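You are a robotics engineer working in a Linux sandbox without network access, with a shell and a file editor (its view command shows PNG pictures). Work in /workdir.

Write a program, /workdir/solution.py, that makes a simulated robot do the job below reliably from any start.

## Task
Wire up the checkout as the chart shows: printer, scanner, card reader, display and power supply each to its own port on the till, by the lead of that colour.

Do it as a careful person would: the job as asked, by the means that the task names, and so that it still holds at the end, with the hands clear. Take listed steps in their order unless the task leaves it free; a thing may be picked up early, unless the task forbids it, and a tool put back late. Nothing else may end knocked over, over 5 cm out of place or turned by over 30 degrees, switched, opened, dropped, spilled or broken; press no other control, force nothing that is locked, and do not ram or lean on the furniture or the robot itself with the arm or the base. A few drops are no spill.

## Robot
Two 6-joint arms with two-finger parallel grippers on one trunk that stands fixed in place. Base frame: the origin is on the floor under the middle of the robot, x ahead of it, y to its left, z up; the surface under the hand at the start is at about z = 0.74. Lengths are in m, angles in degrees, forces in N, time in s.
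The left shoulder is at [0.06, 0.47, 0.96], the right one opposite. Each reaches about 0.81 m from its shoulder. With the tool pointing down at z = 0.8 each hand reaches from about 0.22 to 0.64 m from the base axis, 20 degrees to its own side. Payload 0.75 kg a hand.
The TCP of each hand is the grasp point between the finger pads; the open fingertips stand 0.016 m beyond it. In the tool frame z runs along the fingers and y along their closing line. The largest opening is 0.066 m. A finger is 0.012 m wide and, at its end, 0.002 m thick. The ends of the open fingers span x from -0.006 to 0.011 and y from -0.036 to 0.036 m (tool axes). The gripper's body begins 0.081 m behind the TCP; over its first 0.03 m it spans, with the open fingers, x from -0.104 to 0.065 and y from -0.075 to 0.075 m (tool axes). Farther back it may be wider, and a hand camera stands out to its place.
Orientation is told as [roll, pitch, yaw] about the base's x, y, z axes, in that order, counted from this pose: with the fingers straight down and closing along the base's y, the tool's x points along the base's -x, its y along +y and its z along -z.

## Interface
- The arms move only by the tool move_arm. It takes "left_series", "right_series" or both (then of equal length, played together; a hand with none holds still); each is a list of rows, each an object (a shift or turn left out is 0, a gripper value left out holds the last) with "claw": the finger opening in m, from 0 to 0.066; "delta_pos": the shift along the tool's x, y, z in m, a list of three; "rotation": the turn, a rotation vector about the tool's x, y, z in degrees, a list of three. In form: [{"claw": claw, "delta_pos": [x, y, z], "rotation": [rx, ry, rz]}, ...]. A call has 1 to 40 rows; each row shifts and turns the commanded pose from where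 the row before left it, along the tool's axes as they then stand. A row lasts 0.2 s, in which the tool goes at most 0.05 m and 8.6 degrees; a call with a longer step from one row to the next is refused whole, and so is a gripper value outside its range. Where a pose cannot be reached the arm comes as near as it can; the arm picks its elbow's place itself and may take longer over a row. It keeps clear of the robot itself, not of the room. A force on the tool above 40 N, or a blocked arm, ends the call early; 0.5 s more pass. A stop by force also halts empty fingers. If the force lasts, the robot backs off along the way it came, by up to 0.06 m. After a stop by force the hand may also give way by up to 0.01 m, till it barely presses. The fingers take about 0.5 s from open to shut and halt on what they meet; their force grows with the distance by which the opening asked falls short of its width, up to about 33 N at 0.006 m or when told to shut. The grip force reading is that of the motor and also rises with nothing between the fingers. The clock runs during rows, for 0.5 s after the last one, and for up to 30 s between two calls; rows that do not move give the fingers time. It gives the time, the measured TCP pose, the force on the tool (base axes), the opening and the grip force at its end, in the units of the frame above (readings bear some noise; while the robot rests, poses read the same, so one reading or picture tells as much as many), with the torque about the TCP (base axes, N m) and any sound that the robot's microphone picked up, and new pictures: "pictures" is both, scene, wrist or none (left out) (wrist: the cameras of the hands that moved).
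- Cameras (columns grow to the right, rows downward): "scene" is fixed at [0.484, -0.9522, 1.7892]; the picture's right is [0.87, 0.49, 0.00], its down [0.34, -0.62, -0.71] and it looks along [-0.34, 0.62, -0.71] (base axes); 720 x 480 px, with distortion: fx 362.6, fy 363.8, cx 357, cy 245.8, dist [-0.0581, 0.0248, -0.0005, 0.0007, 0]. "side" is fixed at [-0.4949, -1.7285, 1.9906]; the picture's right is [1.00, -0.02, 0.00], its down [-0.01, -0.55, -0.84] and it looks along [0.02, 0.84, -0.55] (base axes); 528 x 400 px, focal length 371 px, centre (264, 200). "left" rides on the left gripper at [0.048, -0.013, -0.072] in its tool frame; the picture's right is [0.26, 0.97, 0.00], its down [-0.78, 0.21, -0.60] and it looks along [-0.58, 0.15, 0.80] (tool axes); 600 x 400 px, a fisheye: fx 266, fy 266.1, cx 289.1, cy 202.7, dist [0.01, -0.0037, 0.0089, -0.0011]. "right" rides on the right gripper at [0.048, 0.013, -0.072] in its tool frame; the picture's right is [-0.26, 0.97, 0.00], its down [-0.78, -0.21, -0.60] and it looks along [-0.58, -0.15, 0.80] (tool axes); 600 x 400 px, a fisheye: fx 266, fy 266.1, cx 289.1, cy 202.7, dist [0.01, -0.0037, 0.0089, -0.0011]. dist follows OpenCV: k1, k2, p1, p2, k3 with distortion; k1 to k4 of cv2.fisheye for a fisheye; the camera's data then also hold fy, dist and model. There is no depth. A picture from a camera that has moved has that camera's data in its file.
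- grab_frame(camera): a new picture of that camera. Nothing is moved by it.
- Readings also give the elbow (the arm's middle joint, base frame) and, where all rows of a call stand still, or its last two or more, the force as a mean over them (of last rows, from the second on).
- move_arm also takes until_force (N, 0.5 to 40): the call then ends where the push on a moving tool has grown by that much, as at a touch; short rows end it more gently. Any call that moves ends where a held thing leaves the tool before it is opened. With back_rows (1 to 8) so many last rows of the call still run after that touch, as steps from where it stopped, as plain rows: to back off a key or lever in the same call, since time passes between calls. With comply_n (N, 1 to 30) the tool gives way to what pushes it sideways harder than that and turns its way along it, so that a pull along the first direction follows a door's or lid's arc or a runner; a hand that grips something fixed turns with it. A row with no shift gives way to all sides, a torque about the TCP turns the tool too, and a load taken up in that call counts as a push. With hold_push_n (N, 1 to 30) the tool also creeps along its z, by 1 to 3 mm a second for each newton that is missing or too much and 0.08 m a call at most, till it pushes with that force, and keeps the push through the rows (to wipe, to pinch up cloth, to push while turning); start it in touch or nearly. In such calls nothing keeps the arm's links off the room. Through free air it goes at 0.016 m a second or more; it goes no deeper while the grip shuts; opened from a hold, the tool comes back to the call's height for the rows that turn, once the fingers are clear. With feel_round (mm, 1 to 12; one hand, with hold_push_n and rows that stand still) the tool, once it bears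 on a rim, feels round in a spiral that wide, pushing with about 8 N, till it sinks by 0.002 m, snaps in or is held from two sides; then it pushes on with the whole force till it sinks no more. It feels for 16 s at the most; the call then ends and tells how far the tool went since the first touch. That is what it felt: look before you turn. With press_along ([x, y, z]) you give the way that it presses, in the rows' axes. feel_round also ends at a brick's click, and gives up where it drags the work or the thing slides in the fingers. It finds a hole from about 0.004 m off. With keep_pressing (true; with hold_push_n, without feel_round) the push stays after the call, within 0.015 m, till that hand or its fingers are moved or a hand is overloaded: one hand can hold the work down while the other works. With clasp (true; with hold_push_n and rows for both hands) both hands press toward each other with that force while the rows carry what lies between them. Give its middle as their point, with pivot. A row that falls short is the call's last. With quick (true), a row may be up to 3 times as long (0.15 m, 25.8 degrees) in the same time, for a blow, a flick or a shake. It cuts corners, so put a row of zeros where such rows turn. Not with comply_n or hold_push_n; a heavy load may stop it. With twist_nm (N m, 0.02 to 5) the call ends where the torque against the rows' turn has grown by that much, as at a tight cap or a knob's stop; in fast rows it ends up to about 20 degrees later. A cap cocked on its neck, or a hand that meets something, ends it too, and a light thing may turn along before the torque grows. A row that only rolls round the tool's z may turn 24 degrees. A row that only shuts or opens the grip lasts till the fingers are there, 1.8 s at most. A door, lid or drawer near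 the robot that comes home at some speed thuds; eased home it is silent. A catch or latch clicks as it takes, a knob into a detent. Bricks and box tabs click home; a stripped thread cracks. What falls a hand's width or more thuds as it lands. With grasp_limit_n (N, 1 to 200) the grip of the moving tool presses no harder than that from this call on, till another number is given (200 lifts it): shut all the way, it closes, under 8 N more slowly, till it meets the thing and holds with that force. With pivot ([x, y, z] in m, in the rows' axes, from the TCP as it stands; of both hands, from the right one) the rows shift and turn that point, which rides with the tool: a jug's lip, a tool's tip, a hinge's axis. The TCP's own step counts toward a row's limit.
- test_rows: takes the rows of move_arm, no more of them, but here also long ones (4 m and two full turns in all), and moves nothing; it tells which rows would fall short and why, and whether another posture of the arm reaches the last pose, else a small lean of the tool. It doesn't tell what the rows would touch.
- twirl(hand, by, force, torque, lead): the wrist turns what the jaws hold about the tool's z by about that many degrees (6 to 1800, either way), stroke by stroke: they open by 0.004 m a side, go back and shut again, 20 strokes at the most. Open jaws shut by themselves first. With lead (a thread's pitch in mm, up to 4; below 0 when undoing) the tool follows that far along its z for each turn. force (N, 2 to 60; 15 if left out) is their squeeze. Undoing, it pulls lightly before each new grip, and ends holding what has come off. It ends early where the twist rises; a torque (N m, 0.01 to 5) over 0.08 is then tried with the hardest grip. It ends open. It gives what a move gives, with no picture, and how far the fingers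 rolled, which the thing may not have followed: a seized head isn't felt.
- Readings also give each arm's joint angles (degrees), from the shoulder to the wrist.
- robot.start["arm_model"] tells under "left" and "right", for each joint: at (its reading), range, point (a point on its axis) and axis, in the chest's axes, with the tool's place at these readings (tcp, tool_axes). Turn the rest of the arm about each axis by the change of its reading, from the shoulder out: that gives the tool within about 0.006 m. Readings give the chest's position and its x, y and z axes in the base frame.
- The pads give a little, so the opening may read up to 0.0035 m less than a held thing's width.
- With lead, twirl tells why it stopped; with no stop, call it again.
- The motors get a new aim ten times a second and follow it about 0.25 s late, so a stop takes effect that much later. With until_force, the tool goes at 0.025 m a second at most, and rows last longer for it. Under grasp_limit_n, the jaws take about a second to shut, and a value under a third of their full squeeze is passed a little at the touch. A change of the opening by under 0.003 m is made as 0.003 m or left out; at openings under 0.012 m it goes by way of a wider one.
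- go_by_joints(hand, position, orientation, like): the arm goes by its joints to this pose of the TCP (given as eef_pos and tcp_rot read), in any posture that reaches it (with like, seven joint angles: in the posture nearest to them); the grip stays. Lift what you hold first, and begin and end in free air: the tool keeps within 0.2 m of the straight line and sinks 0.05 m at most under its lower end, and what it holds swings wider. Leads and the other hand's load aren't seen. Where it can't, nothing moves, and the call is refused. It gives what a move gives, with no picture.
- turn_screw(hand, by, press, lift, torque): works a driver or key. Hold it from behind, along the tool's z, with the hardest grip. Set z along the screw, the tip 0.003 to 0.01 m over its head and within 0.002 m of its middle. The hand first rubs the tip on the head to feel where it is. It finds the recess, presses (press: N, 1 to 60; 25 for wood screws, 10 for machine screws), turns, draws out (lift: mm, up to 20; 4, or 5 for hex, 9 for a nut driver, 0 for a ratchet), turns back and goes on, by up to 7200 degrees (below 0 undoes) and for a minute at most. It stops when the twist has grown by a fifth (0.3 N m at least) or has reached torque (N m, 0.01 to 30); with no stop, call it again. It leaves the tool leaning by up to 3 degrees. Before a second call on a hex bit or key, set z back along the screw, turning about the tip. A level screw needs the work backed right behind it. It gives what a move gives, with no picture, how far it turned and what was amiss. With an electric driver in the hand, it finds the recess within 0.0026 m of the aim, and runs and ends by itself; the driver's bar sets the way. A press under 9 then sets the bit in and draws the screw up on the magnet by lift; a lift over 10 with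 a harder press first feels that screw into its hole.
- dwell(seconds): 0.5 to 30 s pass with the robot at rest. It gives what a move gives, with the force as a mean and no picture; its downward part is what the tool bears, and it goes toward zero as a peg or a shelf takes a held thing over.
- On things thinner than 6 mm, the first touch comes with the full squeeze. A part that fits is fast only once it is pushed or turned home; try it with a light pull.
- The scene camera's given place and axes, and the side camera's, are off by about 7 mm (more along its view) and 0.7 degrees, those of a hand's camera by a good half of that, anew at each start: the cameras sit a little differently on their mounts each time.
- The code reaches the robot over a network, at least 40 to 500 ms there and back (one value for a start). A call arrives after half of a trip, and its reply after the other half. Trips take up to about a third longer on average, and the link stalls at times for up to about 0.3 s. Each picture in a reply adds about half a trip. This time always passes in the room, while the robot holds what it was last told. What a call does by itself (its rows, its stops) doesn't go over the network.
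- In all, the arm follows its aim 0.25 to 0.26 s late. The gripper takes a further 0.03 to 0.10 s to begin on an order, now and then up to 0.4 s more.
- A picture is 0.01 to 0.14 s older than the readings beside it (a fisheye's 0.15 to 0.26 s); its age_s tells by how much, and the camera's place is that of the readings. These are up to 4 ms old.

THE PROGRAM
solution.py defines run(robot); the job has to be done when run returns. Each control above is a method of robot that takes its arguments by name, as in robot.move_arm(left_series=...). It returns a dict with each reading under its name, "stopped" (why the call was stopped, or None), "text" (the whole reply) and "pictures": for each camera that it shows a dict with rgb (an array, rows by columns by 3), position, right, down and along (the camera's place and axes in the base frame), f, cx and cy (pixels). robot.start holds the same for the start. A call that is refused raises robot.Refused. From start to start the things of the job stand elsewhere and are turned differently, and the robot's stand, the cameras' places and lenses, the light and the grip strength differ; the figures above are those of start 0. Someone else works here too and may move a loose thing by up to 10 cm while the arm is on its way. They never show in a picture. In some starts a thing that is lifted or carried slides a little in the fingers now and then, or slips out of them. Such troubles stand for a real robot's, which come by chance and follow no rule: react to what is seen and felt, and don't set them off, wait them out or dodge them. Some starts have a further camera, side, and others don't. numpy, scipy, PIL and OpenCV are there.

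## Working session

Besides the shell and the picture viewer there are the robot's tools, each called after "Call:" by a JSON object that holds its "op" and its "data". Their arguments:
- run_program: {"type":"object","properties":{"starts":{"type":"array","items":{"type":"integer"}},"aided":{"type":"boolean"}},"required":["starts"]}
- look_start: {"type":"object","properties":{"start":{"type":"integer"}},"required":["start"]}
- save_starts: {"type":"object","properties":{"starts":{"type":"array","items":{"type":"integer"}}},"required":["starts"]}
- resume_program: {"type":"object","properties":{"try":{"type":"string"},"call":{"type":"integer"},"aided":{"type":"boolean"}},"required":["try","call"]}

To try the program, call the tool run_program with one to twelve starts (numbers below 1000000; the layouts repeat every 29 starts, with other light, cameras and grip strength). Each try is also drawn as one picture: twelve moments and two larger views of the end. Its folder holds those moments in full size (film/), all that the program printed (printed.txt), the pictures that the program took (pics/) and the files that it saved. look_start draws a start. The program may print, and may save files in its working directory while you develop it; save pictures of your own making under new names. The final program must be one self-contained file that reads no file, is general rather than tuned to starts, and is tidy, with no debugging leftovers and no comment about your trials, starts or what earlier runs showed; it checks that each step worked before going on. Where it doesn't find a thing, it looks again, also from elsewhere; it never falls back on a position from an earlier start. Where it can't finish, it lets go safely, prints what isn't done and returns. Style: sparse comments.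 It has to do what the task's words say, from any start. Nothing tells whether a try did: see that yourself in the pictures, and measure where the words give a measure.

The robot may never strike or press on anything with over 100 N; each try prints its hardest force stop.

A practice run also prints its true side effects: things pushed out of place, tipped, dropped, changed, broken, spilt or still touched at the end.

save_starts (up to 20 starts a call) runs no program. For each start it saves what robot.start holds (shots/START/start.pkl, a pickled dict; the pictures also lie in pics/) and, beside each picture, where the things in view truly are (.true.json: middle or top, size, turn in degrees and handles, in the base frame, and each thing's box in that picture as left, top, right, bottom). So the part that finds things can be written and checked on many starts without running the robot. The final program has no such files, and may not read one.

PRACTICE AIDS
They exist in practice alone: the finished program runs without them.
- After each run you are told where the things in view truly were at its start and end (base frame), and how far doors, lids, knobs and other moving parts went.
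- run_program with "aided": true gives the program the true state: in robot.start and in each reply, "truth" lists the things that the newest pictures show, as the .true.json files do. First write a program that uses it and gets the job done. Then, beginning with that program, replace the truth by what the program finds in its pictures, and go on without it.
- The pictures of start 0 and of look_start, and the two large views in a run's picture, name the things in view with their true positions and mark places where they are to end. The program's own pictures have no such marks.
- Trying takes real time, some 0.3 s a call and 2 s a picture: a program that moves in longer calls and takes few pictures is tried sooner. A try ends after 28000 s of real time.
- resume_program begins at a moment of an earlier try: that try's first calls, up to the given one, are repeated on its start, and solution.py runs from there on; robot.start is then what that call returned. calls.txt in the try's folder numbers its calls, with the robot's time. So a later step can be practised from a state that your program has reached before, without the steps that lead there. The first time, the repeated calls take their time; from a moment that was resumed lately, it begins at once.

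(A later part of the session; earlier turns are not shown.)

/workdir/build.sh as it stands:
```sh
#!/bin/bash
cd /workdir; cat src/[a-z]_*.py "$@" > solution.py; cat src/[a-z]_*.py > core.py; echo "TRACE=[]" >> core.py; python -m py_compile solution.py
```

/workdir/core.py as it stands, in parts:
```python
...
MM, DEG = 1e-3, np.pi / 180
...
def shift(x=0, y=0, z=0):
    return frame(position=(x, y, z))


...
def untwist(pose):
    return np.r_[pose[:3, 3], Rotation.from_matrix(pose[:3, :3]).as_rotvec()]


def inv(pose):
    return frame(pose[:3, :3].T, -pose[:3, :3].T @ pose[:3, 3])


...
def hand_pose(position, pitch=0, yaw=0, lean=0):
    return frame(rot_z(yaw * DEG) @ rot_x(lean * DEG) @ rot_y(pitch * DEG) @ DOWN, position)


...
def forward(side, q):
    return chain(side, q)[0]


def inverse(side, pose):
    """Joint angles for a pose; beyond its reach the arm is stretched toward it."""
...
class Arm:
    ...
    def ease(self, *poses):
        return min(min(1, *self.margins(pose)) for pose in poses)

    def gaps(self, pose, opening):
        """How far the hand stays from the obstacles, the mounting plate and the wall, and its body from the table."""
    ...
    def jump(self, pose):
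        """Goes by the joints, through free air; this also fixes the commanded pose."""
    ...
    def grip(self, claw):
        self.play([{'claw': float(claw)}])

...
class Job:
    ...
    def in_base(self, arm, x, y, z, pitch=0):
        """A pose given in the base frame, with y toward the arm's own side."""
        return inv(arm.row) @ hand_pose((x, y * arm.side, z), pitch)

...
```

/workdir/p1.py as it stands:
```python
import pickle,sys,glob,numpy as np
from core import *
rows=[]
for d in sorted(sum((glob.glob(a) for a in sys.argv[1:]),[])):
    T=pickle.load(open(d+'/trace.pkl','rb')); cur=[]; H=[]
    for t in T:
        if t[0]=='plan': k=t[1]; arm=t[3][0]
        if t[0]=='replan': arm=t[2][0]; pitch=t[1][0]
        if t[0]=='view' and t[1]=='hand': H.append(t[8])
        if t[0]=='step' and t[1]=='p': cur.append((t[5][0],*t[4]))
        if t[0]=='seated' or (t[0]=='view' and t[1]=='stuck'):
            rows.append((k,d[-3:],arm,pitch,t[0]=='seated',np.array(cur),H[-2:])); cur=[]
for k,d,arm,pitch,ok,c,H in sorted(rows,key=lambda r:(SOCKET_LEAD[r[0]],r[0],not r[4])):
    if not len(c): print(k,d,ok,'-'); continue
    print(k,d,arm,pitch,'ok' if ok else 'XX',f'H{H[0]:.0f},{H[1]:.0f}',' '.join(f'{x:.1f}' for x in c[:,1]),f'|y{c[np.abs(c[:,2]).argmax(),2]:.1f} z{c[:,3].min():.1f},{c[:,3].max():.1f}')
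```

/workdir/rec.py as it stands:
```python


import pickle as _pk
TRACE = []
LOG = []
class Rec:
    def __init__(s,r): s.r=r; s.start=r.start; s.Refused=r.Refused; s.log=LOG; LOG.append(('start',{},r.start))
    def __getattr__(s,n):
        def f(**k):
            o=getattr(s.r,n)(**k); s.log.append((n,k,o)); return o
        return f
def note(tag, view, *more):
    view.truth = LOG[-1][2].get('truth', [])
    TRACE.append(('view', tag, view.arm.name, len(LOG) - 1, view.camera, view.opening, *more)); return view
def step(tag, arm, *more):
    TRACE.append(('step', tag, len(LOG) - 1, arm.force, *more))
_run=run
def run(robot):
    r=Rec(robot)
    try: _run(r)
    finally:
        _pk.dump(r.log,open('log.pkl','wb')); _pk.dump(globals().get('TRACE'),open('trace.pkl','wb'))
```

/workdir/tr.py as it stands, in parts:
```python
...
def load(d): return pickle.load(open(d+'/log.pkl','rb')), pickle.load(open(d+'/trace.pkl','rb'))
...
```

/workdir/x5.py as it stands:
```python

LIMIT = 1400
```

View /workdir/v/a.png

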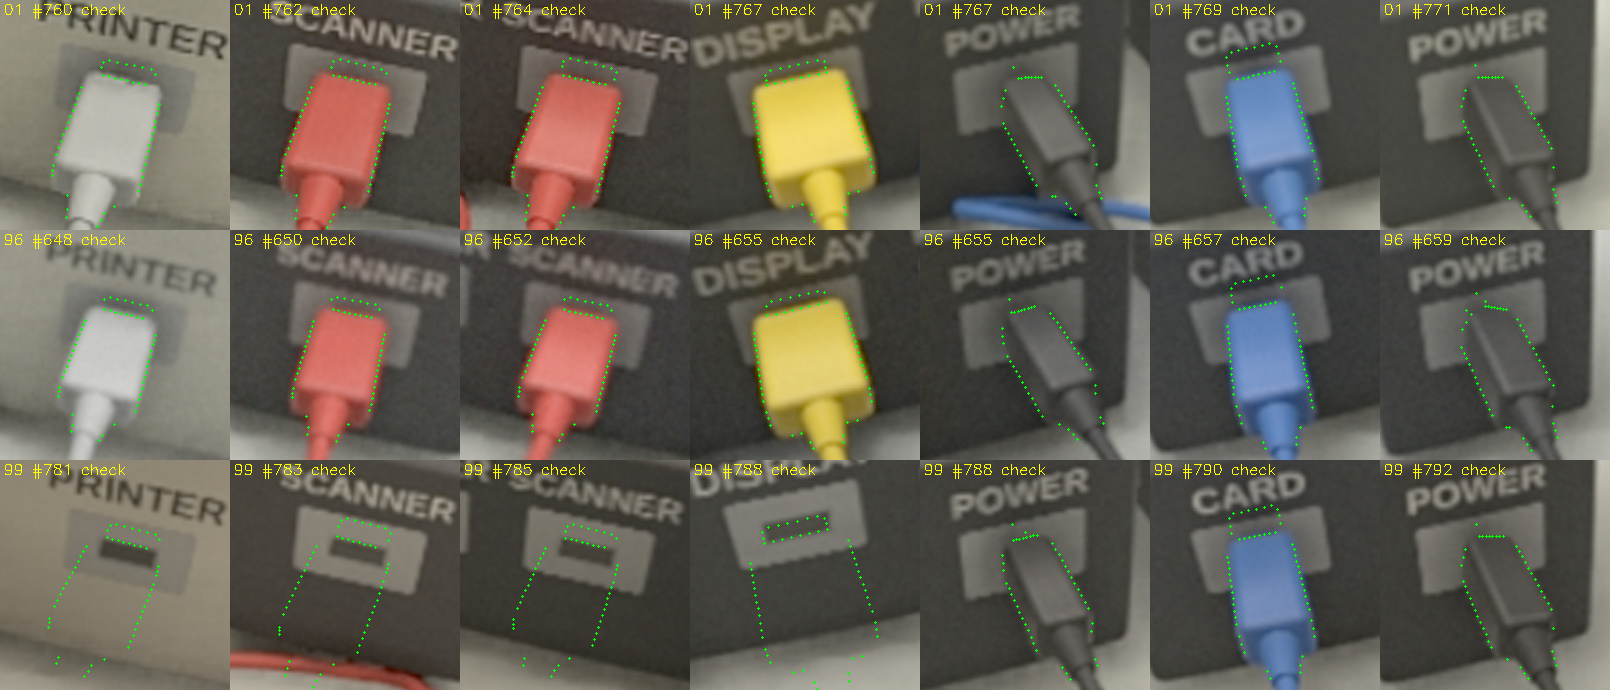

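```bash
cd /workdir && python p1.py 'runs/018*' | cut -c1-150
```

```text
6 100 l -20 ok H16,12 3.0 4.3 4.8 5.4 8.4 |y-0.3 z0.0,0.2
6 101 r -25 ok H17,11 2.9 3.4 3.5 4.7 5.1 6.3 8.7 |y0.4 z-0.4,0.0
6 102 r -35 ok H14,7 1.9 2.2 2.5 3.6 4.0 5.0 5.6 7.7 9.5 |y1.0 z-0.8,-0.5
6 103 r -25 ok H11,9 1.6 2.2 2.9 3.5 4.7 5.2 6.2 9.4 |y0.9 z-0.5,-0.2
6 111 l -15 ok H21,17 1.4 1.7 3.2 4.4 5.2 8.5 |y-0.6 z0.2,0.6
6 t93 r -20 ok H15,10 2.3 2.9 3.3 4.5 4.9 5.5 8.1 |y1.3 z-0.3,0.3
6 t94 r -25 ok H13,10 2.4 2.8 3.7 4.1 5.3 6.5 10.1 |y0.3 z-0.4,0.1
6 t95 r -40 ok H11,7 1.9 2.8 3.7 4.8 5.6 7.7 9.9 |y-0.7 z-1.0,-0.1
6 t96 l -20 ok H17,14 2.4 4.0 4.0 4.0 4.8 5.2 6.7 8.9 9.2 10.8 |y-0.7 z-1.5,-0.8
6 t97 r -25 ok H16,10 2.0 2.3 3.1 4.1 4.6 5.4 5.8 8.6 |y0.3 z0.2,0.5
6 t98 r -35 ok H12,8 2.1 2.4 3.4 4.1 4.8 5.4 5.7 6.3 9.3 |y2.0 z-0.6,0.4
6 t99 r -25 ok H16,10 2.9 3.8 5.0 5.5 9.2 |y0.9 z0.5,0.7
9 100 r -15 ok H19,16 2.3 2.7 3.2 4.1 5.0 5.8 8.7 |y-0.4 z-0.8,0.2
9 101 r -15 ok H19,16 2.4 2.9 3.9 5.0 5.3 7.2 9.5 |y0.2 z-0.3,-0.1
9 102 r -10 ok H19,13 2.0 2.0 2.2 3.3 4.2 5.7 7.2 9.5 |y1.0 z-0.3,0.2
9 103 r -10 ok H21,13 2.4 3.1 3.7 4.8 5.4 6.5 8.4 |y0.4 z-0.1,0.2
9 111 r -35 ok H10,6 3.2 3.5 4.0 4.9 6.5 8.0 10.0 |y0.6 z0.5,0.8
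9 t93 r -15 ok H18,13 2.0 2.2 2.5 2.7 3.3 4.0 4.5 5.2 9.1 |y0.5 z-0.6,0.4
9 t94 r -10 ok H22,14 2.1 3.0 3.5 4.4 5.3 8.6 |y0.3 z-0.2,-0.0
9 t95 r -10 ok H19,16 1.6 2.0 2.4 2.6 3.4 4.0 4.9 6.6 9.4 |y-0.4 z0.2,0.6
9 t96 r -15 ok H20,16 1.5 2.0 2.2 3.3 4.4 5.2 8.4 |y0.5 z-0.2,0.2
9 t97 r -10 ok H19,13 3.5 3.6 4.2 4.8 7.1 9.6 |y0.4 z-0.6,-0.4
9 t98 r -10 ok H20,15 2.7 3.5 3.9 4.7 5.1 5.7 5.9 9.5 |y0.3 z-1.3,-1.0
9 t99 r -10 ok H18,13 2.7 3.0 3.4 3.8 4.2 5.2 7.8 |y-0.3 z-0.4,0.1
4 100 l -15 ok H23,24 2.3 2.6 5.3 5.6 6.4 7.5 7.6 11.4 |y0.3 z-1.7,-0.6
4 101 l -25 ok H24,22 0.9 1.0 1.1 1.2 1.1 5.8 9.3 12.3 |y1.1 z-0.9,0.5
4 102 l -25 ok H26,22 1.8 2.3 3.7 5.1 7.1 7.9 8.2 10.3 12.8 |y-0.5 z-0.1,0.1
4 103 r -35 ok H22,20 1.5 2.8 4.4 5.4 5.7 8.2 11.8 |y0.6 z-1.3,-0.3
4 111 l -25 ok H24,25 1.8 2.6 3.6 5.7 7.2 8.9 12.2 |y-0.6 z-0.3,-0.0
4 t93 r -25 ok H22,22 1.0 2.3 2.6 4.9 6.2 7.1 8.6 11.9 |y1.2 z-0.2,0.1
4 t94 r -35 ok H23,21 2.7 3.3 4.6 6.6 8.7 9.2 11.1 12.6 |y0.3 z-0.8,-0.3
4 t96 l -15 ok H28,26 1.4 2.3 2.8 5.5 6.6 7.8 8.0 12.0 |y0.3 z-0.4,-0.1
4 t97 l -15 ok H28,26 1.9 2.0 2.0 3.2 4.2 6.1 7.3 8.6 11.0 |y-1.5 z-0.7,-0.2
4 t98 r -20 ok H23,23 2.2 3.2 5.0 6.8 7.0 7.8 9.5 10.0 10.9 12.9 |y1.9 z-1.0,-0.5
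4 t99 r -20 ok H26,25 2.9 2.7 4.4 6.0 6.2 6.5 7.7 9.8 11.9 |y1.6 z-0.5,0.3
7 100 r -20 ok H21,25 1.8 2.7 3.8 6.4 7.8 9.3 12.0 |y-0.7 z-0.7,-0.4
7 101 r -15 ok H28,25 1.7 2.1 2.8 4.5 6.0 7.5 8.3 8.8 11.8 |y0.2 z-0.6,-0.3
7 102 r -25 ok H22,23 1.4 2.0 2.6 3.0 5.4 6.6 7.7 8.0 12.2 |y0.9 z-0.4,-0.3
7 103 r -25 ok H23,21 2.7 3.6 6.1 6.8 7.8 9.6 11.9 |y0.7 z0.2,0.4
7 111 r -25 ok H25,25 0.1 0.1 0.3 4.4 5.0 5.8 9.2 12.2 |y0.6 z-1.7,0.2
7 t93 r -25 ok H21,21 2.8 3.4 5.5 6.6 7.4 7.9 12.2 |y0.6 z-0.5,-0.2
7 t94 r -15 ok H28,29 2.6 2.9 4.3 6.6 8.1 9.2 12.3 |y0.5 z-1.1,-0.8
7 t96 r -25 ok H23,26 2.2 2.9 3.3 5.7 7.3 8.4 11.7 |y0.6 z-0.8,-0.7
7 t97 r -25 ok H25,22 2.4 4.7 5.7 6.2 6.8 9.2 11.5 |y-0.2 z-0.9,-0.4
7 t98 r -25 ok H23,21 2.5 2.9 3.3 5.7 7.3 8.6 12.1 |y1.0 z-1.0,-0.5
7 t99 r -25 ok H21,22 1.6 2.4 2.7 4.3 5.6 6.2 6.9 8.2 10.5 |y0.9 z-0.4,0.6
0 100 l -15 ok H21,23 1.5 2.0 2.9 3.0 3.6 5.0 5.1 7.2 10.3 |y0.5 z-1.3,0.8
0 101 l -15 ok H25,23 1.8 2.4 3.5 4.0 6.1 8.6 |y0.3 z0.1,0.6
0 102 l -15 ok H18,14 2.9 2.8 3.0 3.9 4.3 4.7 5.2 5.7 8.8 |y-1.0 z-0.4,0.7
0 103 l -15 ok H20,14 1.9 2.7 2.9 3.5 4.5 5.3 8.0 |y0.5 z-0.3,0.1
0 111 l -15 ok H23,21 1.5 1.8 2.0 2.1 3.3 4.7 7.3 |y-0.3 z0.6,0.7
0 t93 l -15 ok H21,19 1.8 2.1 3.2 3.4 5.1 6.8 9.1 |y-0.9 z0.1,0.3
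0 t94 l -10 ok H21,20 1.7 1.9 2.9 4.1 6.7 8.4 |y-0.3 z0.1,0.4
0 t95 l -15 ok H25,23 2.1 2.2 2.3 2.9 3.3 3.8 6.3 8.8 |y-0.5 z-0.8,0.0
0 t96 l -15 ok H27,23 2.1 2.3 2.5 3.5 4.6 6.4 9.1 |y-0.6 z0.0,0.3
0 t97 l -15 ok H22,19 1.1 1.6 1.8 1.9 2.6 3.5 3.9 5.6 8.1 |y-0.9 z0.4,0.7
0 t98 l -15 ok H18,14 1.9 2.9 3.3 3.8 4.6 6.2 8.7 |y-1.1 z0.1,0.3
2 100 l -40 ok H15,18 -0.4 0.3 1.0 1.5 1.6 1.9 2.0 6.6 8.7 |y-1.2 z-1.0,0.8
2 101 l -30 ok H17,20 0.4 1.0 1.3 1.5 1.8 1.9 2.1 7.7 |y1.3 z-1.4,0.4
2 102 l -25 ok H21,18 1.0 2.0 2.6 2.9 3.8 5.5 7.8 9.7 |y-0.4 z-0.0,0.3
2 103 l -15 ok H19,16 0.5 0.9 2.6 4.0 5.3 7.6 9.8 |y-1.2 z-0.3,-0.1
2 111 l -20 ok H24,18 0.6 0.8 1.5 1.9 2.1 3.0 4.1 5.7 8.7 |y-0.6 z-1.1,-0.0
2 t93 l -10 ok H20,19 2.2 2.9 3.3 3.4 3.3 3.4 3.4 9.3 |y-0.5 z-0.3,0.6
2 t94 l -30 ok H20,19 1.0 1.7 2.6 2.9 3.1 3.4 5.0 8.8 |y1.1 z-0.1,0.7
2 t95 l -25 ok H20,19 1.3 1.6 2.1 3.4 3.7 5.2 7.3 8.9 |y-0.9 z-0.1,0.4
2 t96 l -10 ok H24,25 0.7 1.8 2.3 3.4 4.2 6.6 9.0 |y-1.1 z-0.1,0.3
2 t97 l -25 ok H18,14 2.4 2.5 3.0 3.1 3.1 3.3 3.3 3.3 3.5 3.7 4.1 7.5 9.5 |y-1.3 z-0.2,1.7
2 t98 l -25 ok H19,16 1.1 2.3 2.8 3.9 4.1 4.7 6.2 8.9 |y-1.2 z-0.3,0.1
2 103 l -30 XX H13,12 1.2 1.4 1.4 1.5 1.8 2.2 2.4 4.5 10.8 21.6 |y-1.0 z-0.7,9.2
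2 103 l -30 XX H9,6 5.5 14.9 22.6 23.9 24.1 24.1 24.3 24.6 |y8.0 z-0.1,2.0
2 103 l -30 XX H6,4 8.2 19.5 23.5 24.2 24.5 24.6 24.7 24.9 25.1 |y7.4 z-2.2,0.7
2 103 l -30 XX H4,5 8.3 18.8 24.6 24.8 25.0 25.2 25.2 25.4 25.5 |y7.6 z0.8,3.0
1 100 l -20 ok H26,22 1.3 1.4 2.4 2.7 3.6 5.0 7.2 9.5 |y0.5 z-0.7,0.5
1 101 l -20 ok H22,22 1.5 1.9 2.3 3.2 4.4 6.1 9.2 |y0.9 z-0.5,-0.1
1 102 l -25 ok H21,17 2.9 3.1 3.2 3.4 3.7 3.9 4.2 9.5 |y-0.8 z-0.0,1.2
1 103 l -25 ok H24,21 0.7 0.8 1.0 3.3 4.5 6.5 9.5 |y1.0 z0.1,0.5
1 111 l -15 ok H28,27 2.1 2.3 3.0 4.4 5.5 8.6 |y0.2 z-0.4,-0.2
1 t93 l -20 ok H22,20 1.6 2.5 2.7 2.8 3.0 3.0 3.2 3.5 3.9 5.9 10.3 |y-1.0 z-1.4,1.4
1 t94 l -20 ok H22,22 1.7 1.4 2.6 3.2 3.6 4.7 6.8 9.9 |y0.6 z-0.1,0.3
1 t95 l -25 ok H25,23 0.8 1.3 1.9 2.5 3.2 3.7 4.5 7.2 9.3 |y-1.0 z0.0,0.4
1 t96 l -20 ok H26,24 2.3 2.5 3.0 3.7 4.2 5.6 5.8 7.3 10.4 |y0.5 z-1.0,0.7
1 t97 l -25 ok H23,19 3.4 3.5 3.5 3.6 3.7 3.8 3.6 3.6 3.6 3.6 7.1 9.6 |y-1.1 z-0.6,1.0
1 t98 l -25 ok H25,21 1.8 2.4 2.9 3.8 4.8 5.6 5.7 7.4 9.8 |y-0.9 z-0.7,-0.3
3 100 l -25 ok H23,24 0.6 1.3 1.7 2.1 3.5 4.2 5.5 9.1 |y-1.2 z-0.7,-0.1
3 101 l -25 ok H20,25 0.2 0.5 0.3 2.9 4.5 6.0 8.8 |y-1.3 z-0.1,0.2
3 102 l -35 ok H18,19 0.8 1.0 2.9 4.8 6.6 9.4 |y-1.0 z0.2,0.5
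3 103 l -25 ok H25,23 0.6 0.8 0.9 3.4 5.7 9.2 |y-1.3 z-0.2,0.2
3 111 l -25 ok H23,20 1.1 1.6 1.7 2.4 3.8 5.1 8.0 |y-0.5 z0.0,0.3
3 t93 l -25 ok H23,22 1.2 1.4 1.5 3.9 4.9 8.3 |y-1.4 z0.1,0.3
3 t94 l -40 ok H17,17 -0.0 0.0 0.1 0.2 2.8 4.3 7.7 |y-1.2 z0.3,0.5
3 t95 l -25 ok H23,25 1.0 1.5 2.0 2.7 3.6 4.5 4.7 5.2 7.8 9.6 |y-1.1 z-1.6,1.5
3 t96 l -25 ok H24,23 1.3 1.5 1.8 2.9 3.8 4.0 4.3 5.1 5.4 5.7 9.6 |y-1.0 z-0.3,0.0
3 t97 l -25 ok H24,23 1.2 1.3 2.8 3.0 3.9 5.3 5.5 9.6 |y-1.6 z-0.0,0.3
3 t98 l -25 ok H19,22 0.3 0.6 0.6 3.3 4.2 6.1 8.3 |y-2.1 z-0.9,-0.2
5 100 l -25 ok H22,21 0.8 1.4 2.0 2.8 3.0 4.2 5.7 5.9 9.7 |y0.7 z-1.0,0.3
5 101 l -30 ok H26,26 1.5 1.7 2.7 3.9 3.9 4.2 5.6 6.1 10.3 |y-1.2 z-1.6,-0.9
5 102 l -30 ok H19,22 0.6 0.7 1.5 2.5 2.6 2.6 2.6 2.8 2.9 3.1 3.2 3.7 3.8 9.0 |y-0.9 z-0.5,0.0
5 103 r -25 ok H21,24 0.7 0.8 1.7 2.6 3.9 4.9 5.7 9.0 |y1.6 z-1.0,-0.5
5 111 l -35 ok H17,19 0.3 0.4 0.4 2.0 2.1 2.2 2.3 2.5 2.7 9.5 |y-1.3 z-1.0,1.8
5 t93 r -25 ok H20,22 0.6 0.8 1.1 2.6 3.5 3.7 3.9 4.1 5.3 8.6 |y1.4 z-0.4,-0.1
5 t94 l -25 ok H22,26 0.5 0.5 0.7 3.3 4.4 6.3 9.1 |y-1.2 z-0.7,-0.3
5 t95 l -30 ok H22,24 0.8 0.9 0.7 3.1 3.2 5.6 5.6 5.7 9.3 |y-1.2 z-1.4,-0.1
5 t96 l -25 ok H20,24 0.8 1.0 1.2 2.6 3.5 4.3 7.9 8.9 |y-1.0 z-1.1,-0.7
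5 t97 l -35 ok H22,24 0.7 0.7 2.2 2.7 3.6 4.1 7.6 |y-1.6 z0.1,0.4
5 t98 r -10 ok H25,24 6.5 6.6 6.7 6.8 6.8 6.9 6.9 7.0 7.0 7.2 7.3 9.5 |y2.1 z-1.1,-0.5
5 t98 r -10 XX H26,26 1.2 1.4 2.5 2.7 3.8 4.1 4.1 4.4 4.8 6.5 6.7 6.6 6.7 6.7 |y2.4 z-0.8,-0.4
5 t98 r -10 XX H22,25 1.5 2.4 2.6 3.2 4.3 4.5 4.8 7.1 7.2 7.3 7.4 |y2.4 z-1.2,-0.7
5 t99 l -35 XX H14,17 0.2 0.2 0.3 0.3 0.5 1.3 |y-1.5 z-3.6,0.3
5 t99 l -35 XX H16,19 0.5 1.0 1.5 2.3 2.3 2.3 2.5 2.6 2.5 2.7 2.7 2.9 |y-1.0 z-1.7,-0.9
8 100 r -40 ok H16,20 1.7 1.8 2.6 3.6 3.9 6.8 9.6 |y0.4 z-0.6,-0.3
8 101 r -40 ok H19,20 1.3 2.3 3.1 4.3 4.7 5.2 7.0 9.5 |y1.1 z-0.6,-0.0
8 102 r -25 ok H20,22 1.1 2.0 2.1 2.7 3.5 4.9 5.1 7.2 9.4 |y0.8 z-0.6,-0.2
8 103 r -25 ok H21,21 2.2 2.4 3.7 4.0 4.9 6.6 9.0 |y0.9 z-0.4,-0.3
8 111 r -25 ok H24,22 1.0 1.8 2.3 2.5 3.6 5.2 5.4 7.8 |y1.3 z-0.1,0.2
8 t93 r -25 ok H18,20 1.4 1.8 2.6 3.4 4.2 4.5 4.8 8.0 |y1.0 z-0.4,0.1
8 t94 r -40 ok H18,18 2.3 2.6 3.2 4.0 5.5 5.8 7.5 10.0 |y0.8 z-0.9,-0.5
8 t95 r -30 ok H22,23 1.3 1.7 3.2 4.5 4.8 5.0 6.9 9.1 |y-1.0 z-1.1,-0.5
8 t96 r -25 ok H22,22 1.3 2.1 2.5 3.8 4.6 5.9 6.2 6.2 8.4 10.5 |y2.3 z-0.5,-0.1
8 t97 r -40 ok H12,12 1.0 1.2 1.3 1.3 1.6 2.1 2.3 2.7 2.9 3.1 9.4 |y1.7 z-1.2,2.7
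8 t98 r -25 ok H20,21 1.8 1.9 2.4 2.4 2.6 2.7 3.3 8.0 9.9 |y1.4 z-1.8,-0.2
```

```bash
cd /workdir && python tr.py vg 'runs/018_start95' | head -20; python tr.py vg 'runs/018_start99' | cut -c1-260
```

```text
===== runs/018_start95 [495.7  36.7 736.9] [] 
#58 haul0 l12,0 1.5 (-73,-42,-178)->[-75. 260.]0 g[ 2.6  1.6 -4.6]C o-4.4 grip 
#78 haul0 l-24,0 1.4 (-89,-81,-88)->[-75. 260.]85 g[-0.6  1.1 -2.2] 
#120 6 r-40,0,a-5 0.3 (-46,100,53) >r-40,0,a-5 0.3 (-47,99,53) g[ 0.7 -0.2  0.4] OK 
#160 rel9 l-25,1 -0.1 (-91,94,55)->[-122.3   -1.3]30 >l-25,1 -0.1 (-92,95,55) g[0.5 0.5 0.3] 
#178 9 r-10,0 0.7 (-107,17,39) >r-10,0 0.8 (-109,15,41) g[-1.2 -0.8  0.8] OK noreach noreach noreach noreach noreach noreach noreach noreach noreach noreach noreach noreach 
#473 5 l-30,0 0.9 (-205,97,-103) >l-30,0 0.9 (-205,97,-104) g[ 1.4 -2.1 -0.7] OK 
#521 8 r-40,0 0.6 (-114,97,42) >r-30,0 0.7 (-114,98,42) g[-0.9  1.6  0. ] OK 
#572 1 l-25,0 1.0 (-166,375,68) >l-25,0 1.0 (-167,375,68) g[-1.4  0.2 -0.1] OK 
#617 3 l-25,0 1.0 (-204,390,69) >l-25,0 0.9 (-204,390,69) g[-0.9  1.1 -0. ] OK 
#668 0 l-15,0 0.7 (-66,480,79) >l-15,0 0.6 (-67,479,80) g[-0.2  0.4  0.1] OK 
#719 2 l-25,0 1.0 (-105,448,64) >l-25,0 1.0 (-106,445,63) g[-0.7  0.5 -0.8] OK noreach noreach noreach noreach noreach noreach 
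===== runs/018_start99 [444.2  -8.6 738.4] [] 
#60 tug0 r12,0 0.7 (-29,-185,-169)->[-51.4 -32.7]-169 g[ 0.5  1.1 -3.9] 
#88 haul0 l-24,0 1.0 (-32,-29,-12)->[-215.  260.]159 g[-1.8 -0.7 -3.2] force 
#131 6 r-25,0 1.0 (-75,50,73) >r-25,0 1.0 (-74,51,73) g[-0.6 -0.6 -0.9] OK 
#174 9 r-10,0 0.7 (-111,28,83) >r-10,0 0.7 (-110,28,82) g[ 1.5  0.1 -0.1] OK 
#222 7 r-40,9,a-5 -0.2 (-219,-83,112) >r-25,13,a-8 -0.4 (-220,-79,112) REL g[ 0.3 -0.7 -2. ]C ('back',) 
#246 7 r-25,0 0.4 (-99,-50,91) >r-25,0 0.3 (-99,-45,91) g[-0.5  0.7 -0.1]C ('back',) OK 
#299 rel4 r12,14,a-8 -1.0 (-233,-102,88)->[-120.   -90.7]90 >r-12,20,a-8 -0.7 (-234,-102,90) g[ 1.9 -0.4 -8.3]C o-15.0 grip 
#316 rel4 r0,14,a-8 -0.7 (-235,-101,91)->[-120.   -93.8]90 >r-25,23,a-5 -0.2 (-236,-100,92) DIR g[ -1.6   2.4 -11.5]C o-15.0 grip 
#333 tug4 r0,10 0.8 (-215,-246,106)->[-157.9 -146.4]60 g[ 0.1 -0.7 -3.7] 
#361 rel4 r-12,15 -0.5 (-206,-29,119r-89)->[-115.7  -65.5]30 >r-12,10 -0.5 (-208,-27,119r-87) g[-0.4 -0.2 -0.7] o-2.9 ('back',) 
#381 4 r-20,0 1.0 (-93,-48,36) >r-20,0 0.9 (-92,-49,35) g[ 0.6 -1.4  0. ] ('back',) OK 
#432 5 l-30,-10 0.2 (-189,72,-84) >l-35,-10 0.2 (-188,71,-84) g[-0.4 -0.6 -0.7] x#471 slipped x#504 o-21.4 grip 
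#540 rel5 r-25,7,a-8 -0.4 (-1,-31,11)->[-129.2   24.7]30 moved 
#564 rel5 r-25,7,a-8 -0.4 (-1,-31,11)->[-129.2   24.7]30 moved 
#590 haul5 l-12,0,T 1.5 (-236,-24,-5)->[-195. -120.]-104 g[-0.7  0.2 -2. ] o-3.3 force 
#644 5 r-25,10,a-5 0.4 (-1,-32,8) moved noreach noreach noreach noreach noreach noreach 
```

```bash
cd /workdir && cat > oo.py <<'EOF'
import pickle,sys,glob,re,collections
C=collections.Counter()
for d in sorted(sum((glob.glob(a) for a in sys.argv[1:]),[])):
    L=pickle.load(open(d+'/log.pkl','rb'))
    for i,(n,k,o) in enumerate(L[1:],1):
        t=o['text']
        rest=[l for l in t.split('\n') if not re.match(r'(time_s|left_|right_|chest|heard)',l)]
        s=re.sub(r'[-\d.]+','#',' '.join(rest))[:260]
        C[s]+=1
        if 'reach' in t or 'short' in t: print(d[-3:],i,' '.join(rest)[:300], [k for k in o if k not in L[0][2]])
for s,c in C.most_common(): print(c,s)
EOF
python oo.py 'runs/018*'; cat cl.py
```

```text
111 74 left hand out of reach, approached as far as the arm can: row 32 (row 32: the arm would meet the robot's body; short by 0.013 m and 0.0 degrees) left joints allow a turn about the tool's z of: [40.0, -250.0] ['left hand out of reach, approached as far as the arm can', "left joints allow a turn about the tool's z of"]
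t99 104 left hand out of reach, approached as far as the arm can: row 10 (row 10: joint 6 at its end (1 is at the shoulder); short by 0.005 m and 0.0 degrees) left joints allow a turn about the tool's z of: [350.0, 0.0] ['left hand out of reach, approached as far as the arm can', "left joints allow a turn about the tool's z of"]
t99 106 left hand out of reach, approached as far as the arm can: row 7 (row 7: joint 5 at its end (1 is at the shoulder); short by 0.024 m and 0.0 degrees) left joints allow a turn about the tool's z of: [310.0, -30.0] ['left hand out of reach, approached as far as the arm can', "left joints allow a turn about the tool's z of"]
t99 107 left hand out of reach, approached as far as the arm can: row 1 (row 1: joint 5 at its end (1 is at the shoulder); short by 0.044 m and 2.0 degrees) left joints allow a turn about the tool's z of: [310.0, -30.0] ['left hand out of reach, approached as far as the arm can', "left joints allow a turn about the tool's z of"]
t99 301 right hand out of reach, approached as far as the arm can: row 1 (row 1: the arm would meet the robot's body; short by 0.015 m and 1.0 degrees) right joints allow a turn about the tool's z of: [210.0, -130.0] stops so far: 1, the hardest at 40 N ['right hand out of reach, approached as far as the arm can', "right joints allow a turn about the tool's z of", 'stops so far']
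t99 318 right hand out of reach, approached as far as the arm can: row 1 (row 1: the arm would meet the robot's body; short by 0.018 m and 1.0 degrees) right joints allow a turn about the tool's z of: [220.0, -120.0] stops so far: 1, the hardest at 40 N ['right hand out of reach, approached as far as the arm can', "right joints allow a turn about the tool's z of", 'stops so far']
4248 left joints allow a turn about the tool's z of: [#, #]
3121 right joints allow a turn about the tool's z of: [#, #]
973 left joints allow a turn about the tool's z of: [#, #] stops so far: #, the hardest at # N
596 right joints allow a turn about the tool's z of: [#, #] stops so far: #, the hardest at # N
41 
20 stops so far: #, the hardest at # N
7 left joints allow a turn about the tool's z of: [#, #] stops so far: #, the hardest at # N stopped in row # (left hand): the force on the tool passed its limit at # N (the readings are from after the stop); the commanded pose is now the measured one
3 left hand out of reach, approached as far as the arm can: row # (row #: joint # at its end (# is at the shoulder); short by # m and # degrees) left joints allow a turn about the tool's z of: [#, #]
2 left joints allow a turn about the tool's z of: [#, #] stops so far: #, the hardest at # N stopped in row # (left hand): the held thing left the tool; the commanded pose is now the measured one
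2 right hand out of reach, approached as far as the arm can: row # (row #: the arm would meet the robot's body; short by # m and # degrees) right joints allow a turn about the tool's z of: [#, #] stops so far: #, the hardest at # N
1 left hand out of reach, approached as far as the arm can: row # (row #: the arm would meet the robot's body; short by # m and # degrees) left joints allow a turn about the tool's z of: [#, #]
1 right joints allow a turn about the tool's z of: [#, #] stops so far: #, the hardest at # N stopped in row # (right hand): the force on the tool passed its limit at # N (the readings are from after the stop); the commanded pose is now the measured one
1 stops so far: #, the hardest at # N stopped (left hand): the force on the tool passed its limit at # N (the readings are from after the stop); the commanded pose is now the measured one
import pickle,sys,numpy as np
from core import *
np.set_printoptions(precision=0,suppress=True,linewidth=200)
d,a,b=sys.argv[1:4]
L=pickle.load(open(d+'/log.pkl','rb')); T=pickle.load(open(d+'/trace.pkl','rb'))
row=[t for t in T if t[0]=='cal'][0][1]
for i in range(int(a),int(b)+1):
    n,k,o=L[i]
    name='left' if 'left_series' in k or k.get('hand')=='left' else 'right'
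    turn=Rotation.from_euler('xyz',o[name+'_tcp_rot'],degrees=True).as_matrix(); p=inv(row)@frame(turn@DOWN,o[name+'_eef_pos'])
    extra=[l for l in o['text'].split('\n') if not l.startswith(('time_s','left_','right_','chest','left joints','right joints')) and 'picture' not in l]
    print(i,n[:4],name[0],len(k.get(name+'_series',[])),'p',p[:3,3]*1000,hand_angles(p),'F',np.array(o[name+'_wrist_force']),f"o{o[name+'_opening']*1000:.1f}",' '.join(extra)[:200])
```

```bash
cd /workdir && python cl.py runs/018_start99 299 312; echo; python cl.py runs/018_start99 316 328; echo; python cl.py runs/018_start111 72 78; python - <<'EOF'
import pickle
L=pickle.load(open('/workdir/runs/018_start99/log.pkl','rb'))
print(L[301][2]['text'])
print(len(L[301][1]['right_series']))
print(L[0][2]['text'][:1500])
EOF
```

```text
299 move r 15 p [-211. -126.   76.] [12. 94. 15.] F [-1. -2. -0.] o66.0 stops so far: 1, the hardest at 40 N
300 move r 1 p [-211. -125.   76.] [12. 94. 15.] F [-1. -2. -1.] o66.0 stops so far: 1, the hardest at 40 N
301 move r 3 p [-217. -123.   55.] [12. 95. 15.] F [0. 0. 2.] o42.0 right hand out of reach, approached as far as the arm can: row 1 (row 1: the arm would meet the robot's body; short by 0.015 m and 1.0 degrees) stops so far: 1, the hardest at 40 N
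302 move r 1 p [-218. -124.   55.] [12. 95. 15.] F [1. 0. 2.] o42.0 stops so far: 1, the hardest at 40 N
303 move r 6 p [-216. -130.   50.] [-10.  95.  19.] F [1. 1. 0.] o42.0 stops so far: 1, the hardest at 40 N
304 move r 1 p [-217. -130.   50.] [-10.  95.  19.] F [ 2.  1. -1.] o42.0 stops so far: 1, the hardest at 40 N
305 move r 4 p [-218. -132.   43.] [-11.  94.  20.] F [ 0.  0. -1.] o42.0 stops so far: 1, the hardest at 40 N
306 move r 1 p [-218. -132.   43.] [-11.  94.  20.] F [ 1.  1. -0.] o24.0 stops so far: 1, the hardest at 40 N
307 move r 7 p [-223. -132.   27.] [-11.  94.  20.] F [1. 1. 0.] o24.0 stops so far: 1, the hardest at 40 N
308 move r 1 p [-221. -131.   29.] [-12.  94.  19.] F [1. 1. 0.] o0.0 stops so far: 1, the hardest at 40 N
309 move r 2 p [-220. -136.   32.] [-11.  94.  20.] F [ 1.  2. -3.] o0.0 stops so far: 1, the hardest at 40 N
310 move r 1 p [-219. -135.   32.] [-11.  94.  20.] F [ 1.  3. -3.] o9.9 stops so far: 1, the hardest at 40 N
311 move r 6 p [-210. -141.   98.] [-11.  93.  20.] F [ 3.  2. -1.] o9.9 stops so far: 1, the hardest at 40 N
312 move r 4 p [-209. -144.  146.] [-11.  93.  21.] F [ 2.  2. -1.] o9.9 stops so far: 1, the hardest at 40 N

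316 move r 16 p [-215. -125.   75.] [ 0. 97. 14.] F [ 0.  0. -1.] o65.6 stops so far: 1, the hardest at 40 N
317 move r 1 p [-215. -125.   75.] [ 0. 97. 14.] F [-1. -0. -1.] o65.6 stops so far: 1, the hardest at 40 N
318 move r 3 p [-218. -123.   57.] [ 1. 97. 14.] F [1. 0. 2.] o26.6 right hand out of reach, approached as far as the arm can: row 1 (row 1: the arm would meet the robot's body; short by 0.018 m and 1.0 degrees) stops so far: 1, the hardest at 40 N
319 move r 1 p [-219. -123.   56.] [ 1. 97. 14.] F [0. 0. 2.] o26.6 stops so far: 1, the hardest at 40 N
320 move r 6 p [-217. -130.   56.] [-24.  98.  21.] F [ 1. -0. -0.] o41.6 stops so far: 1, the hardest at 40 N
321 move r 1 p [-217. -130.   56.] [-24.  98.  21.] F [ 0.  0. -0.] o41.6 stops so far: 1, the hardest at 40 N
322 move r 5 p [-217. -129.   49.] [-25.  97.  21.] F [ 0.  1. -0.] o41.6 stops so far: 1, the hardest at 40 N
323 move r 1 p [-217. -130.   49.] [-25.  97.  21.] F [ 0.  0. -0.] o24.6 stops so far: 1, the hardest at 40 N
324 move r 7 p [-225. -129.   32.] [-25.  98.  21.] F [ 1. -0.  0.] o24.6 stops so far: 1, the hardest at 40 N
325 move r 1 p [-225. -129.   32.] [-25.  97.  21.] F [ 0. -0.  1.] o0.0 stops so far: 1, the hardest at 40 N
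326 move r 2 p [-223. -131.   38.] [-25.  97.  22.] F [ 2.  2. -2.] o0.0 stops so far: 1, the hardest at 40 N
327 move r 1 p [-224. -132.   38.] [-25.  97.  22.] F [ 1.  1. -2.] o9.9 stops so far: 1, the hardest at 40 N
328 move r 6 p [-217. -145.  106.] [-24.  97.  23.] F [ 1. -1. -2.] o9.9 stops so far: 1, the hardest at 40 N

72 move l 8 p [-37. 528. 329.] [ -5. -99.  -2.] F [-2. -2. -3.] o2.6 
73 move l 1 p [-37. 528. 330.] [ -5. -99.  -2.] F [-1. -1. -2.] o2.6 
74 move l 36 p [-202.  360.   58.] [  -5. -101.   -0.] F [ 1. -1.  2.] o2.6 left hand out of reach, approached as far as the arm can: row 32 (row 32: the arm would meet the robot's body; short by 0.013 m and 0.0 degrees)
75 move l 1 p [-202.  360.   58.] [  -5. -101.   -0.] F [1. 0. 2.] o12.6 
76 move l 7 p [-188.  380.  144.] [  -5. -100.   -2.] F [-1. -1. -1.] o12.6 
77 move l 16 p [-66. 527. 166.] [ 2. -5.  1.] F [ 1.  0. -0.] o65.9 
78 go_b l 0 p [-79. 510. 138.] [ 2. -5.  1.] F [ 3.  2. -2.] o65.9 
time_s: 552.1
left_eef_pos: [0.3, 0.3998, 0.9816]
left_tcp_rot: [-0.1, 0.0, 4.7]
left_wrist_force: [0.0, -0.6, -0.5]
left_moment: [-0.03, 0.04, 0.02]
left_opening: 0.0658
left_finger_force: 0.1
left_joint angles: [16.2, -18.5, 0.0, 124.4, 0.2, 74.2, 20.8]
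left_elbow: [0.0229, 0.4811, 1.2632]
right_eef_pos: [0.2269, -0.1324, 0.7936]
right_tcp_rot: [15.4, 11.9, 98.0]
right_wrist_force: [0.5, 0.4, 1.6]
right_moment: [-0.11, 0.07, 0.04]
right_opening: 0.042
right_finger_force: 0.0
right_joint angles: [60.9, 33.1, 0.0, 97.9, 5.7, 67.8, -38.6]
right_elbow: [0.1641, -0.283, 1.1791]
right hand out of reach, approached as far as the arm can: row 1 (row 1: the arm would meet the robot's body; short by 0.015 m and 1.0 degrees)
right joints allow a turn about the tool's z of: [210.0, -130.0]
chest position: [-0.0001, -0.0001, 0.96]
chest axes: [[1.0, 0.0, 0.0], [0.0, 1.0, 0.0], [0.0, 0.0, 1.0]]
stops so far: 1, the hardest at 40 N
3
time_s: 0.0
left_eef_pos: [0.3354, 0.1088, 0.978]
left_tcp_rot: [0.7, 0.5, -0.3]
left_wrist_force: [0.0, 0.3, 1.1]
left_moment: [0.04, 0.01, 0.02]
left_opening: 0.066
left_finger_force: 0.1
left_joint angles: [52.7, 20.3, 0.0, 77.8, 0.0, 82.8, 52.4]
left_elbow: [0.1569, 0.3431, 1.2212]
right_eef_pos: [0.3303, -0.1232, 1.0399]
right_tcp_rot: [-0.6, 0.5, 0.3]
right_wrist_force: [-0.4, -0.6, 0.6]
right_moment: [-0.01, -0.02, -0.02]
right_opening: 0.066
right_finger_force: 0.1
right_joint angles: [52.0, 16.6, 0.0, 71.6, 0.1, 92.6, 51.7]
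right_elbow: [0.1479, -0.357, 1.2299]
chest position: [-0.0001, -0.0001, 0.96]
chest axes: [[1.0, -0.0004, 0.0], [0.0004, 1.0, 0.0], [0.0, 0.0, 1.0]]
```

```bash
cd /workdir && cat > x7.py <<'EOF'

import pickle
def run(robot):
    job = Job(robot); out = []
    rng = np.random.default_rng(1)
    for arm in job.arms:
        arm.jump(job.in_base(arm, 0.33, 0.3, 0.98))
    for claw in (0.042, 0.012):
      for arm in job.arms:
        arm.grip(claw)
        n = 0
        while n < (220 if claw > 0.02 else 80):
            x, y, pitch, yaw, lean = rng.uniform(0.17, 0.28), arm.side * rng.uniform(-0.05, 0.5), rng.uniform(-40, 15), rng.uniform(-170, 170), rng.uniform(-25, 25)
            poses = [hand_pose((x, y, z), pitch, yaw, lean) for z in np.arange(0.93, 0.749, -0.005)]
            qs = [inverse(arm.side, p) for p in (poses[0], poses[-1])]
            if arm.ease(*[inv(arm.row) @ p for p in (poses[0], poses[-1])]) < 0 or abs(qs[0][5] - qs[1][5]) > 3: continue
            if min(arm.gaps(inv(arm.row) @ poses[-1], claw)[1], 1) > 0.05: continue
            mid = forward(arm.side, (arm.q + qs[0]) / 2)
            rows, cur = [], arm.command
            for p in [shift(z=0.03) @ mid] + poses:
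                s = untwist(inv(cur) @ p); cur = p
                rows.append({'delta_pos': s[:3].tolist(), 'rotation': (s[3:] / DEG).tolist()})
            try: r = robot.test_rows(**{arm.name + '_series': rows})
            except robot.Refused as e: r = {'text': 'REF ' + str(e)}
            out.append((arm.name, claw, x, y, pitch, yaw, lean, r['text'])); n += 1
    pickle.dump(out, open('body.pkl', 'wb'))
EOF
./build.sh x7.py
```

```text
(no output)
```

Call:
{"op": "run_program", "data": {"starts": [99], "aided": true}}

```text
start 99: the program ran to its end; ended at 214 s after 606 calls; force stops 0; side effects: none; picture: runs/019_start99/film.png
truly, at the start (base frame, m): grey lead middle [0.405, -0.297, 0.745]; grey plug middle [0.364, -0.42, 0.745], turned 177.0 degrees; grey plug middle [0.42, -0.442, 0.746], turned 177.0 degrees; red lead middle [0.394, 0.249, 0.742]; red plug middle [0.332, 0.37, 0.745], turned 19.0 degrees; red plug middle [0.369, 0.383, 0.745], turned 19.0 degrees; blue lead middle [0.365, -0.28, 0.744]; blue plug middle [0.277, -0.172, 0.746], turned 28.0 degrees; blue plug middle [0.312, -0.152, 0.746], turned 30.0 degrees; yellow lead middle [0.22, 0.209, 0.742]; yellow plug middle [0.215, 0.072, 0.745], turned -174.0 degrees; yellow plug middle [0.255, 0.077, 0.745], turned -174.0 degrees; black lead middle [0.347, -0.103, 0.742]; black plug middle [0.328, 0.035, 0.746], turned -15.0 degrees; black plug middle [0.367, 0.025, 0.746], turned -15.0 degrees; wiring chart middle [0.7, 0.03, 0.873], turned -91.0 degrees
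truly, at the end (base frame, m): grey lead middle [0.405, -0.297, 0.745]; grey plug middle [0.364, -0.42, 0.745], turned 177.0 degrees; grey plug middle [0.42, -0.442, 0.746], turned 177.0 degrees; red lead middle [0.394, 0.249, 0.742]; red plug middle [0.332, 0.37, 0.745], turned 19.0 degrees; red plug middle [0.369, 0.383, 0.745], turned 19.0 degrees; blue lead middle [0.365, -0.28, 0.744]; blue plug middle [0.277, -0.172, 0.746], turned 28.0 degrees; blue plug middle [0.312, -0.152, 0.746], turned 30.0 degrees; yellow lead middle [0.22, 0.209, 0.742]; yellow plug middle [0.215, 0.072, 0.745], turned -174.0 degrees; yellow plug middle [0.255, 0.077, 0.745], turned -174.0 degrees; black lead middle [0.347, -0.103, 0.742]; black plug middle [0.328, 0.035, 0.746], turned -15.0 degrees; black plug middle [0.367, 0.025, 0.746], turned -15.0 degrees
```

```bash
cd /workdir && ./build.sh x5.py rec.py; python - <<'EOF'
import pickle,re,collections
B=pickle.load(open('/workdir/runs/019_start99/body.pkl','rb'))
for b in B[:6]: print(b[:2],[round(v,2) for v in b[2:7]],b[7][:600]);print()
C=collections.Counter(re.sub(r'[-\d.]+','#',b[7])[:150] for b in B)
for s,c in C.most_common(12): print(c,s)
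EOF
```

```text
('left', 0.042) [0.22, 0.02, -17.83, -100.83, -11.88] left hand would fall short: row 37, 38 (row 37: the arm would meet the robot's body; short by 0.006 m and 0.0 degrees; no clear posture reaches the last pose from here; it does with the tool turned by [2.0, 14.0, -4.0] degrees about the base axes)

('left', 0.042) [0.23, 0.01, -5.71, 94.07, 5.65] left hand would fall short: row 37, 38 (row 37: the arm would meet the robot's body; short by 0.007 m and 0.0 degrees; no clear posture reaches the last pose from here; it does with the tool turned by [-11.0, 10.0, 2.0] degrees about the base axes)

('left', 0.042) [0.27, -0.03, -10.93, -13.83, -21.88] every row is in reach

('left', 0.042) [0.2, -0.05, -4.49, 74.77, 16.78] left hand would fall short: row 20, 21, 22, 23, 24, 25, 26, 27, 28, 29, 30, 31, 32, 33, 34, 35, 36, 37, 38 (row 20: the arm would meet the robot's body; short by 0.008 m and 0.0 degrees; no clear posture reaches the last pose from here)

('left', 0.042) [0.2, 0.07, -4.84, 103.72, 23.18] left hand would fall short: row 21, 22, 23, 24, 25, 26, 27, 28, 29, 30, 31, 32, 33, 34, 35, 36, 37, 38 (row 21: the arm would meet the robot's body; short by 0.009 m and 0.0 degrees; no clear posture reaches the last pose from here; it does with the tool turned by [-3.0, 15.0, 1.0] degrees about the base axes)

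('left', 0.042) [0.19, 0.22, 9.21, -26.28, 4.48] left hand would fall short: row 18, 19, 20, 21, 22, 23, 24, 25, 26, 27, 28, 29, 30, 31, 32, 33, 34, 35, 36, 37, 38 (row 18: the arm would meet the robot's body; short by 0.004 m and 0.0 degrees; no clear posture reaches the last pose from here)

213 every row is in reach
30 left hand would fall short: row #, #, #, #, #, #, #, #, #, #, #, #, #, #, #, #, #, #, #, # (row #: the arm would meet the robot's body; short by # m a
21 right hand would fall short: row #, #, #, #, #, #, #, #, #, #, #, #, #, #, #, #, #, #, #, # (row #: the arm would meet the robot's body; short by # m 
20 left hand would fall short: row #, #, #, #, #, #, #, #, #, #, #, #, #, #, #, #, #, #, #, #, # (row #: the arm would meet the robot's body; short by # 
19 right hand would fall short: row #, #, #, #, #, #, #, #, #, #, #, #, #, #, #, #, #, #, #, #, # (row #: the arm would meet the robot's body; short by #
12 right hand would fall short: row #, #, #, #, #, #, #, #, #, #, #, # (row #: the arm would meet the robot's body; short by # m and # degrees; no clear 
11 right hand would fall short: row #, # (row #: the arm would meet the robot's body; short by # m and # degrees; no clear posture reaches the last pose 
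11 right hand would fall short: row #, #, #, #, #, #, #, #, #, #, #, #, #, #, #, #, #, #, #, #, #, # (row #: the arm would meet the robot's body; short b
10 left hand would fall short: row #, #, #, #, #, #, #, #, #, #, #, #, #, #, #, #, #, #, # (row #: the arm would meet the robot's body; short by # m and 
10 left hand would fall short: row #, #, #, #, #, #, #, # (row #: the arm would meet the robot's body; short by # m and # degrees; no clear posture reach
10 right hand would fall short: row #, #, #, #, #, #, #, #, #, #, #, #, #, #, #, #, #, #, # (row #: the arm would meet the robot's body; short by # m and
9 left hand would fall short: row #, #, #, #, #, #, #, #, #, #, #, #, #, #, #, #, #, #, #, #, #, # (row #: the arm would meet the robot's body; short by
```

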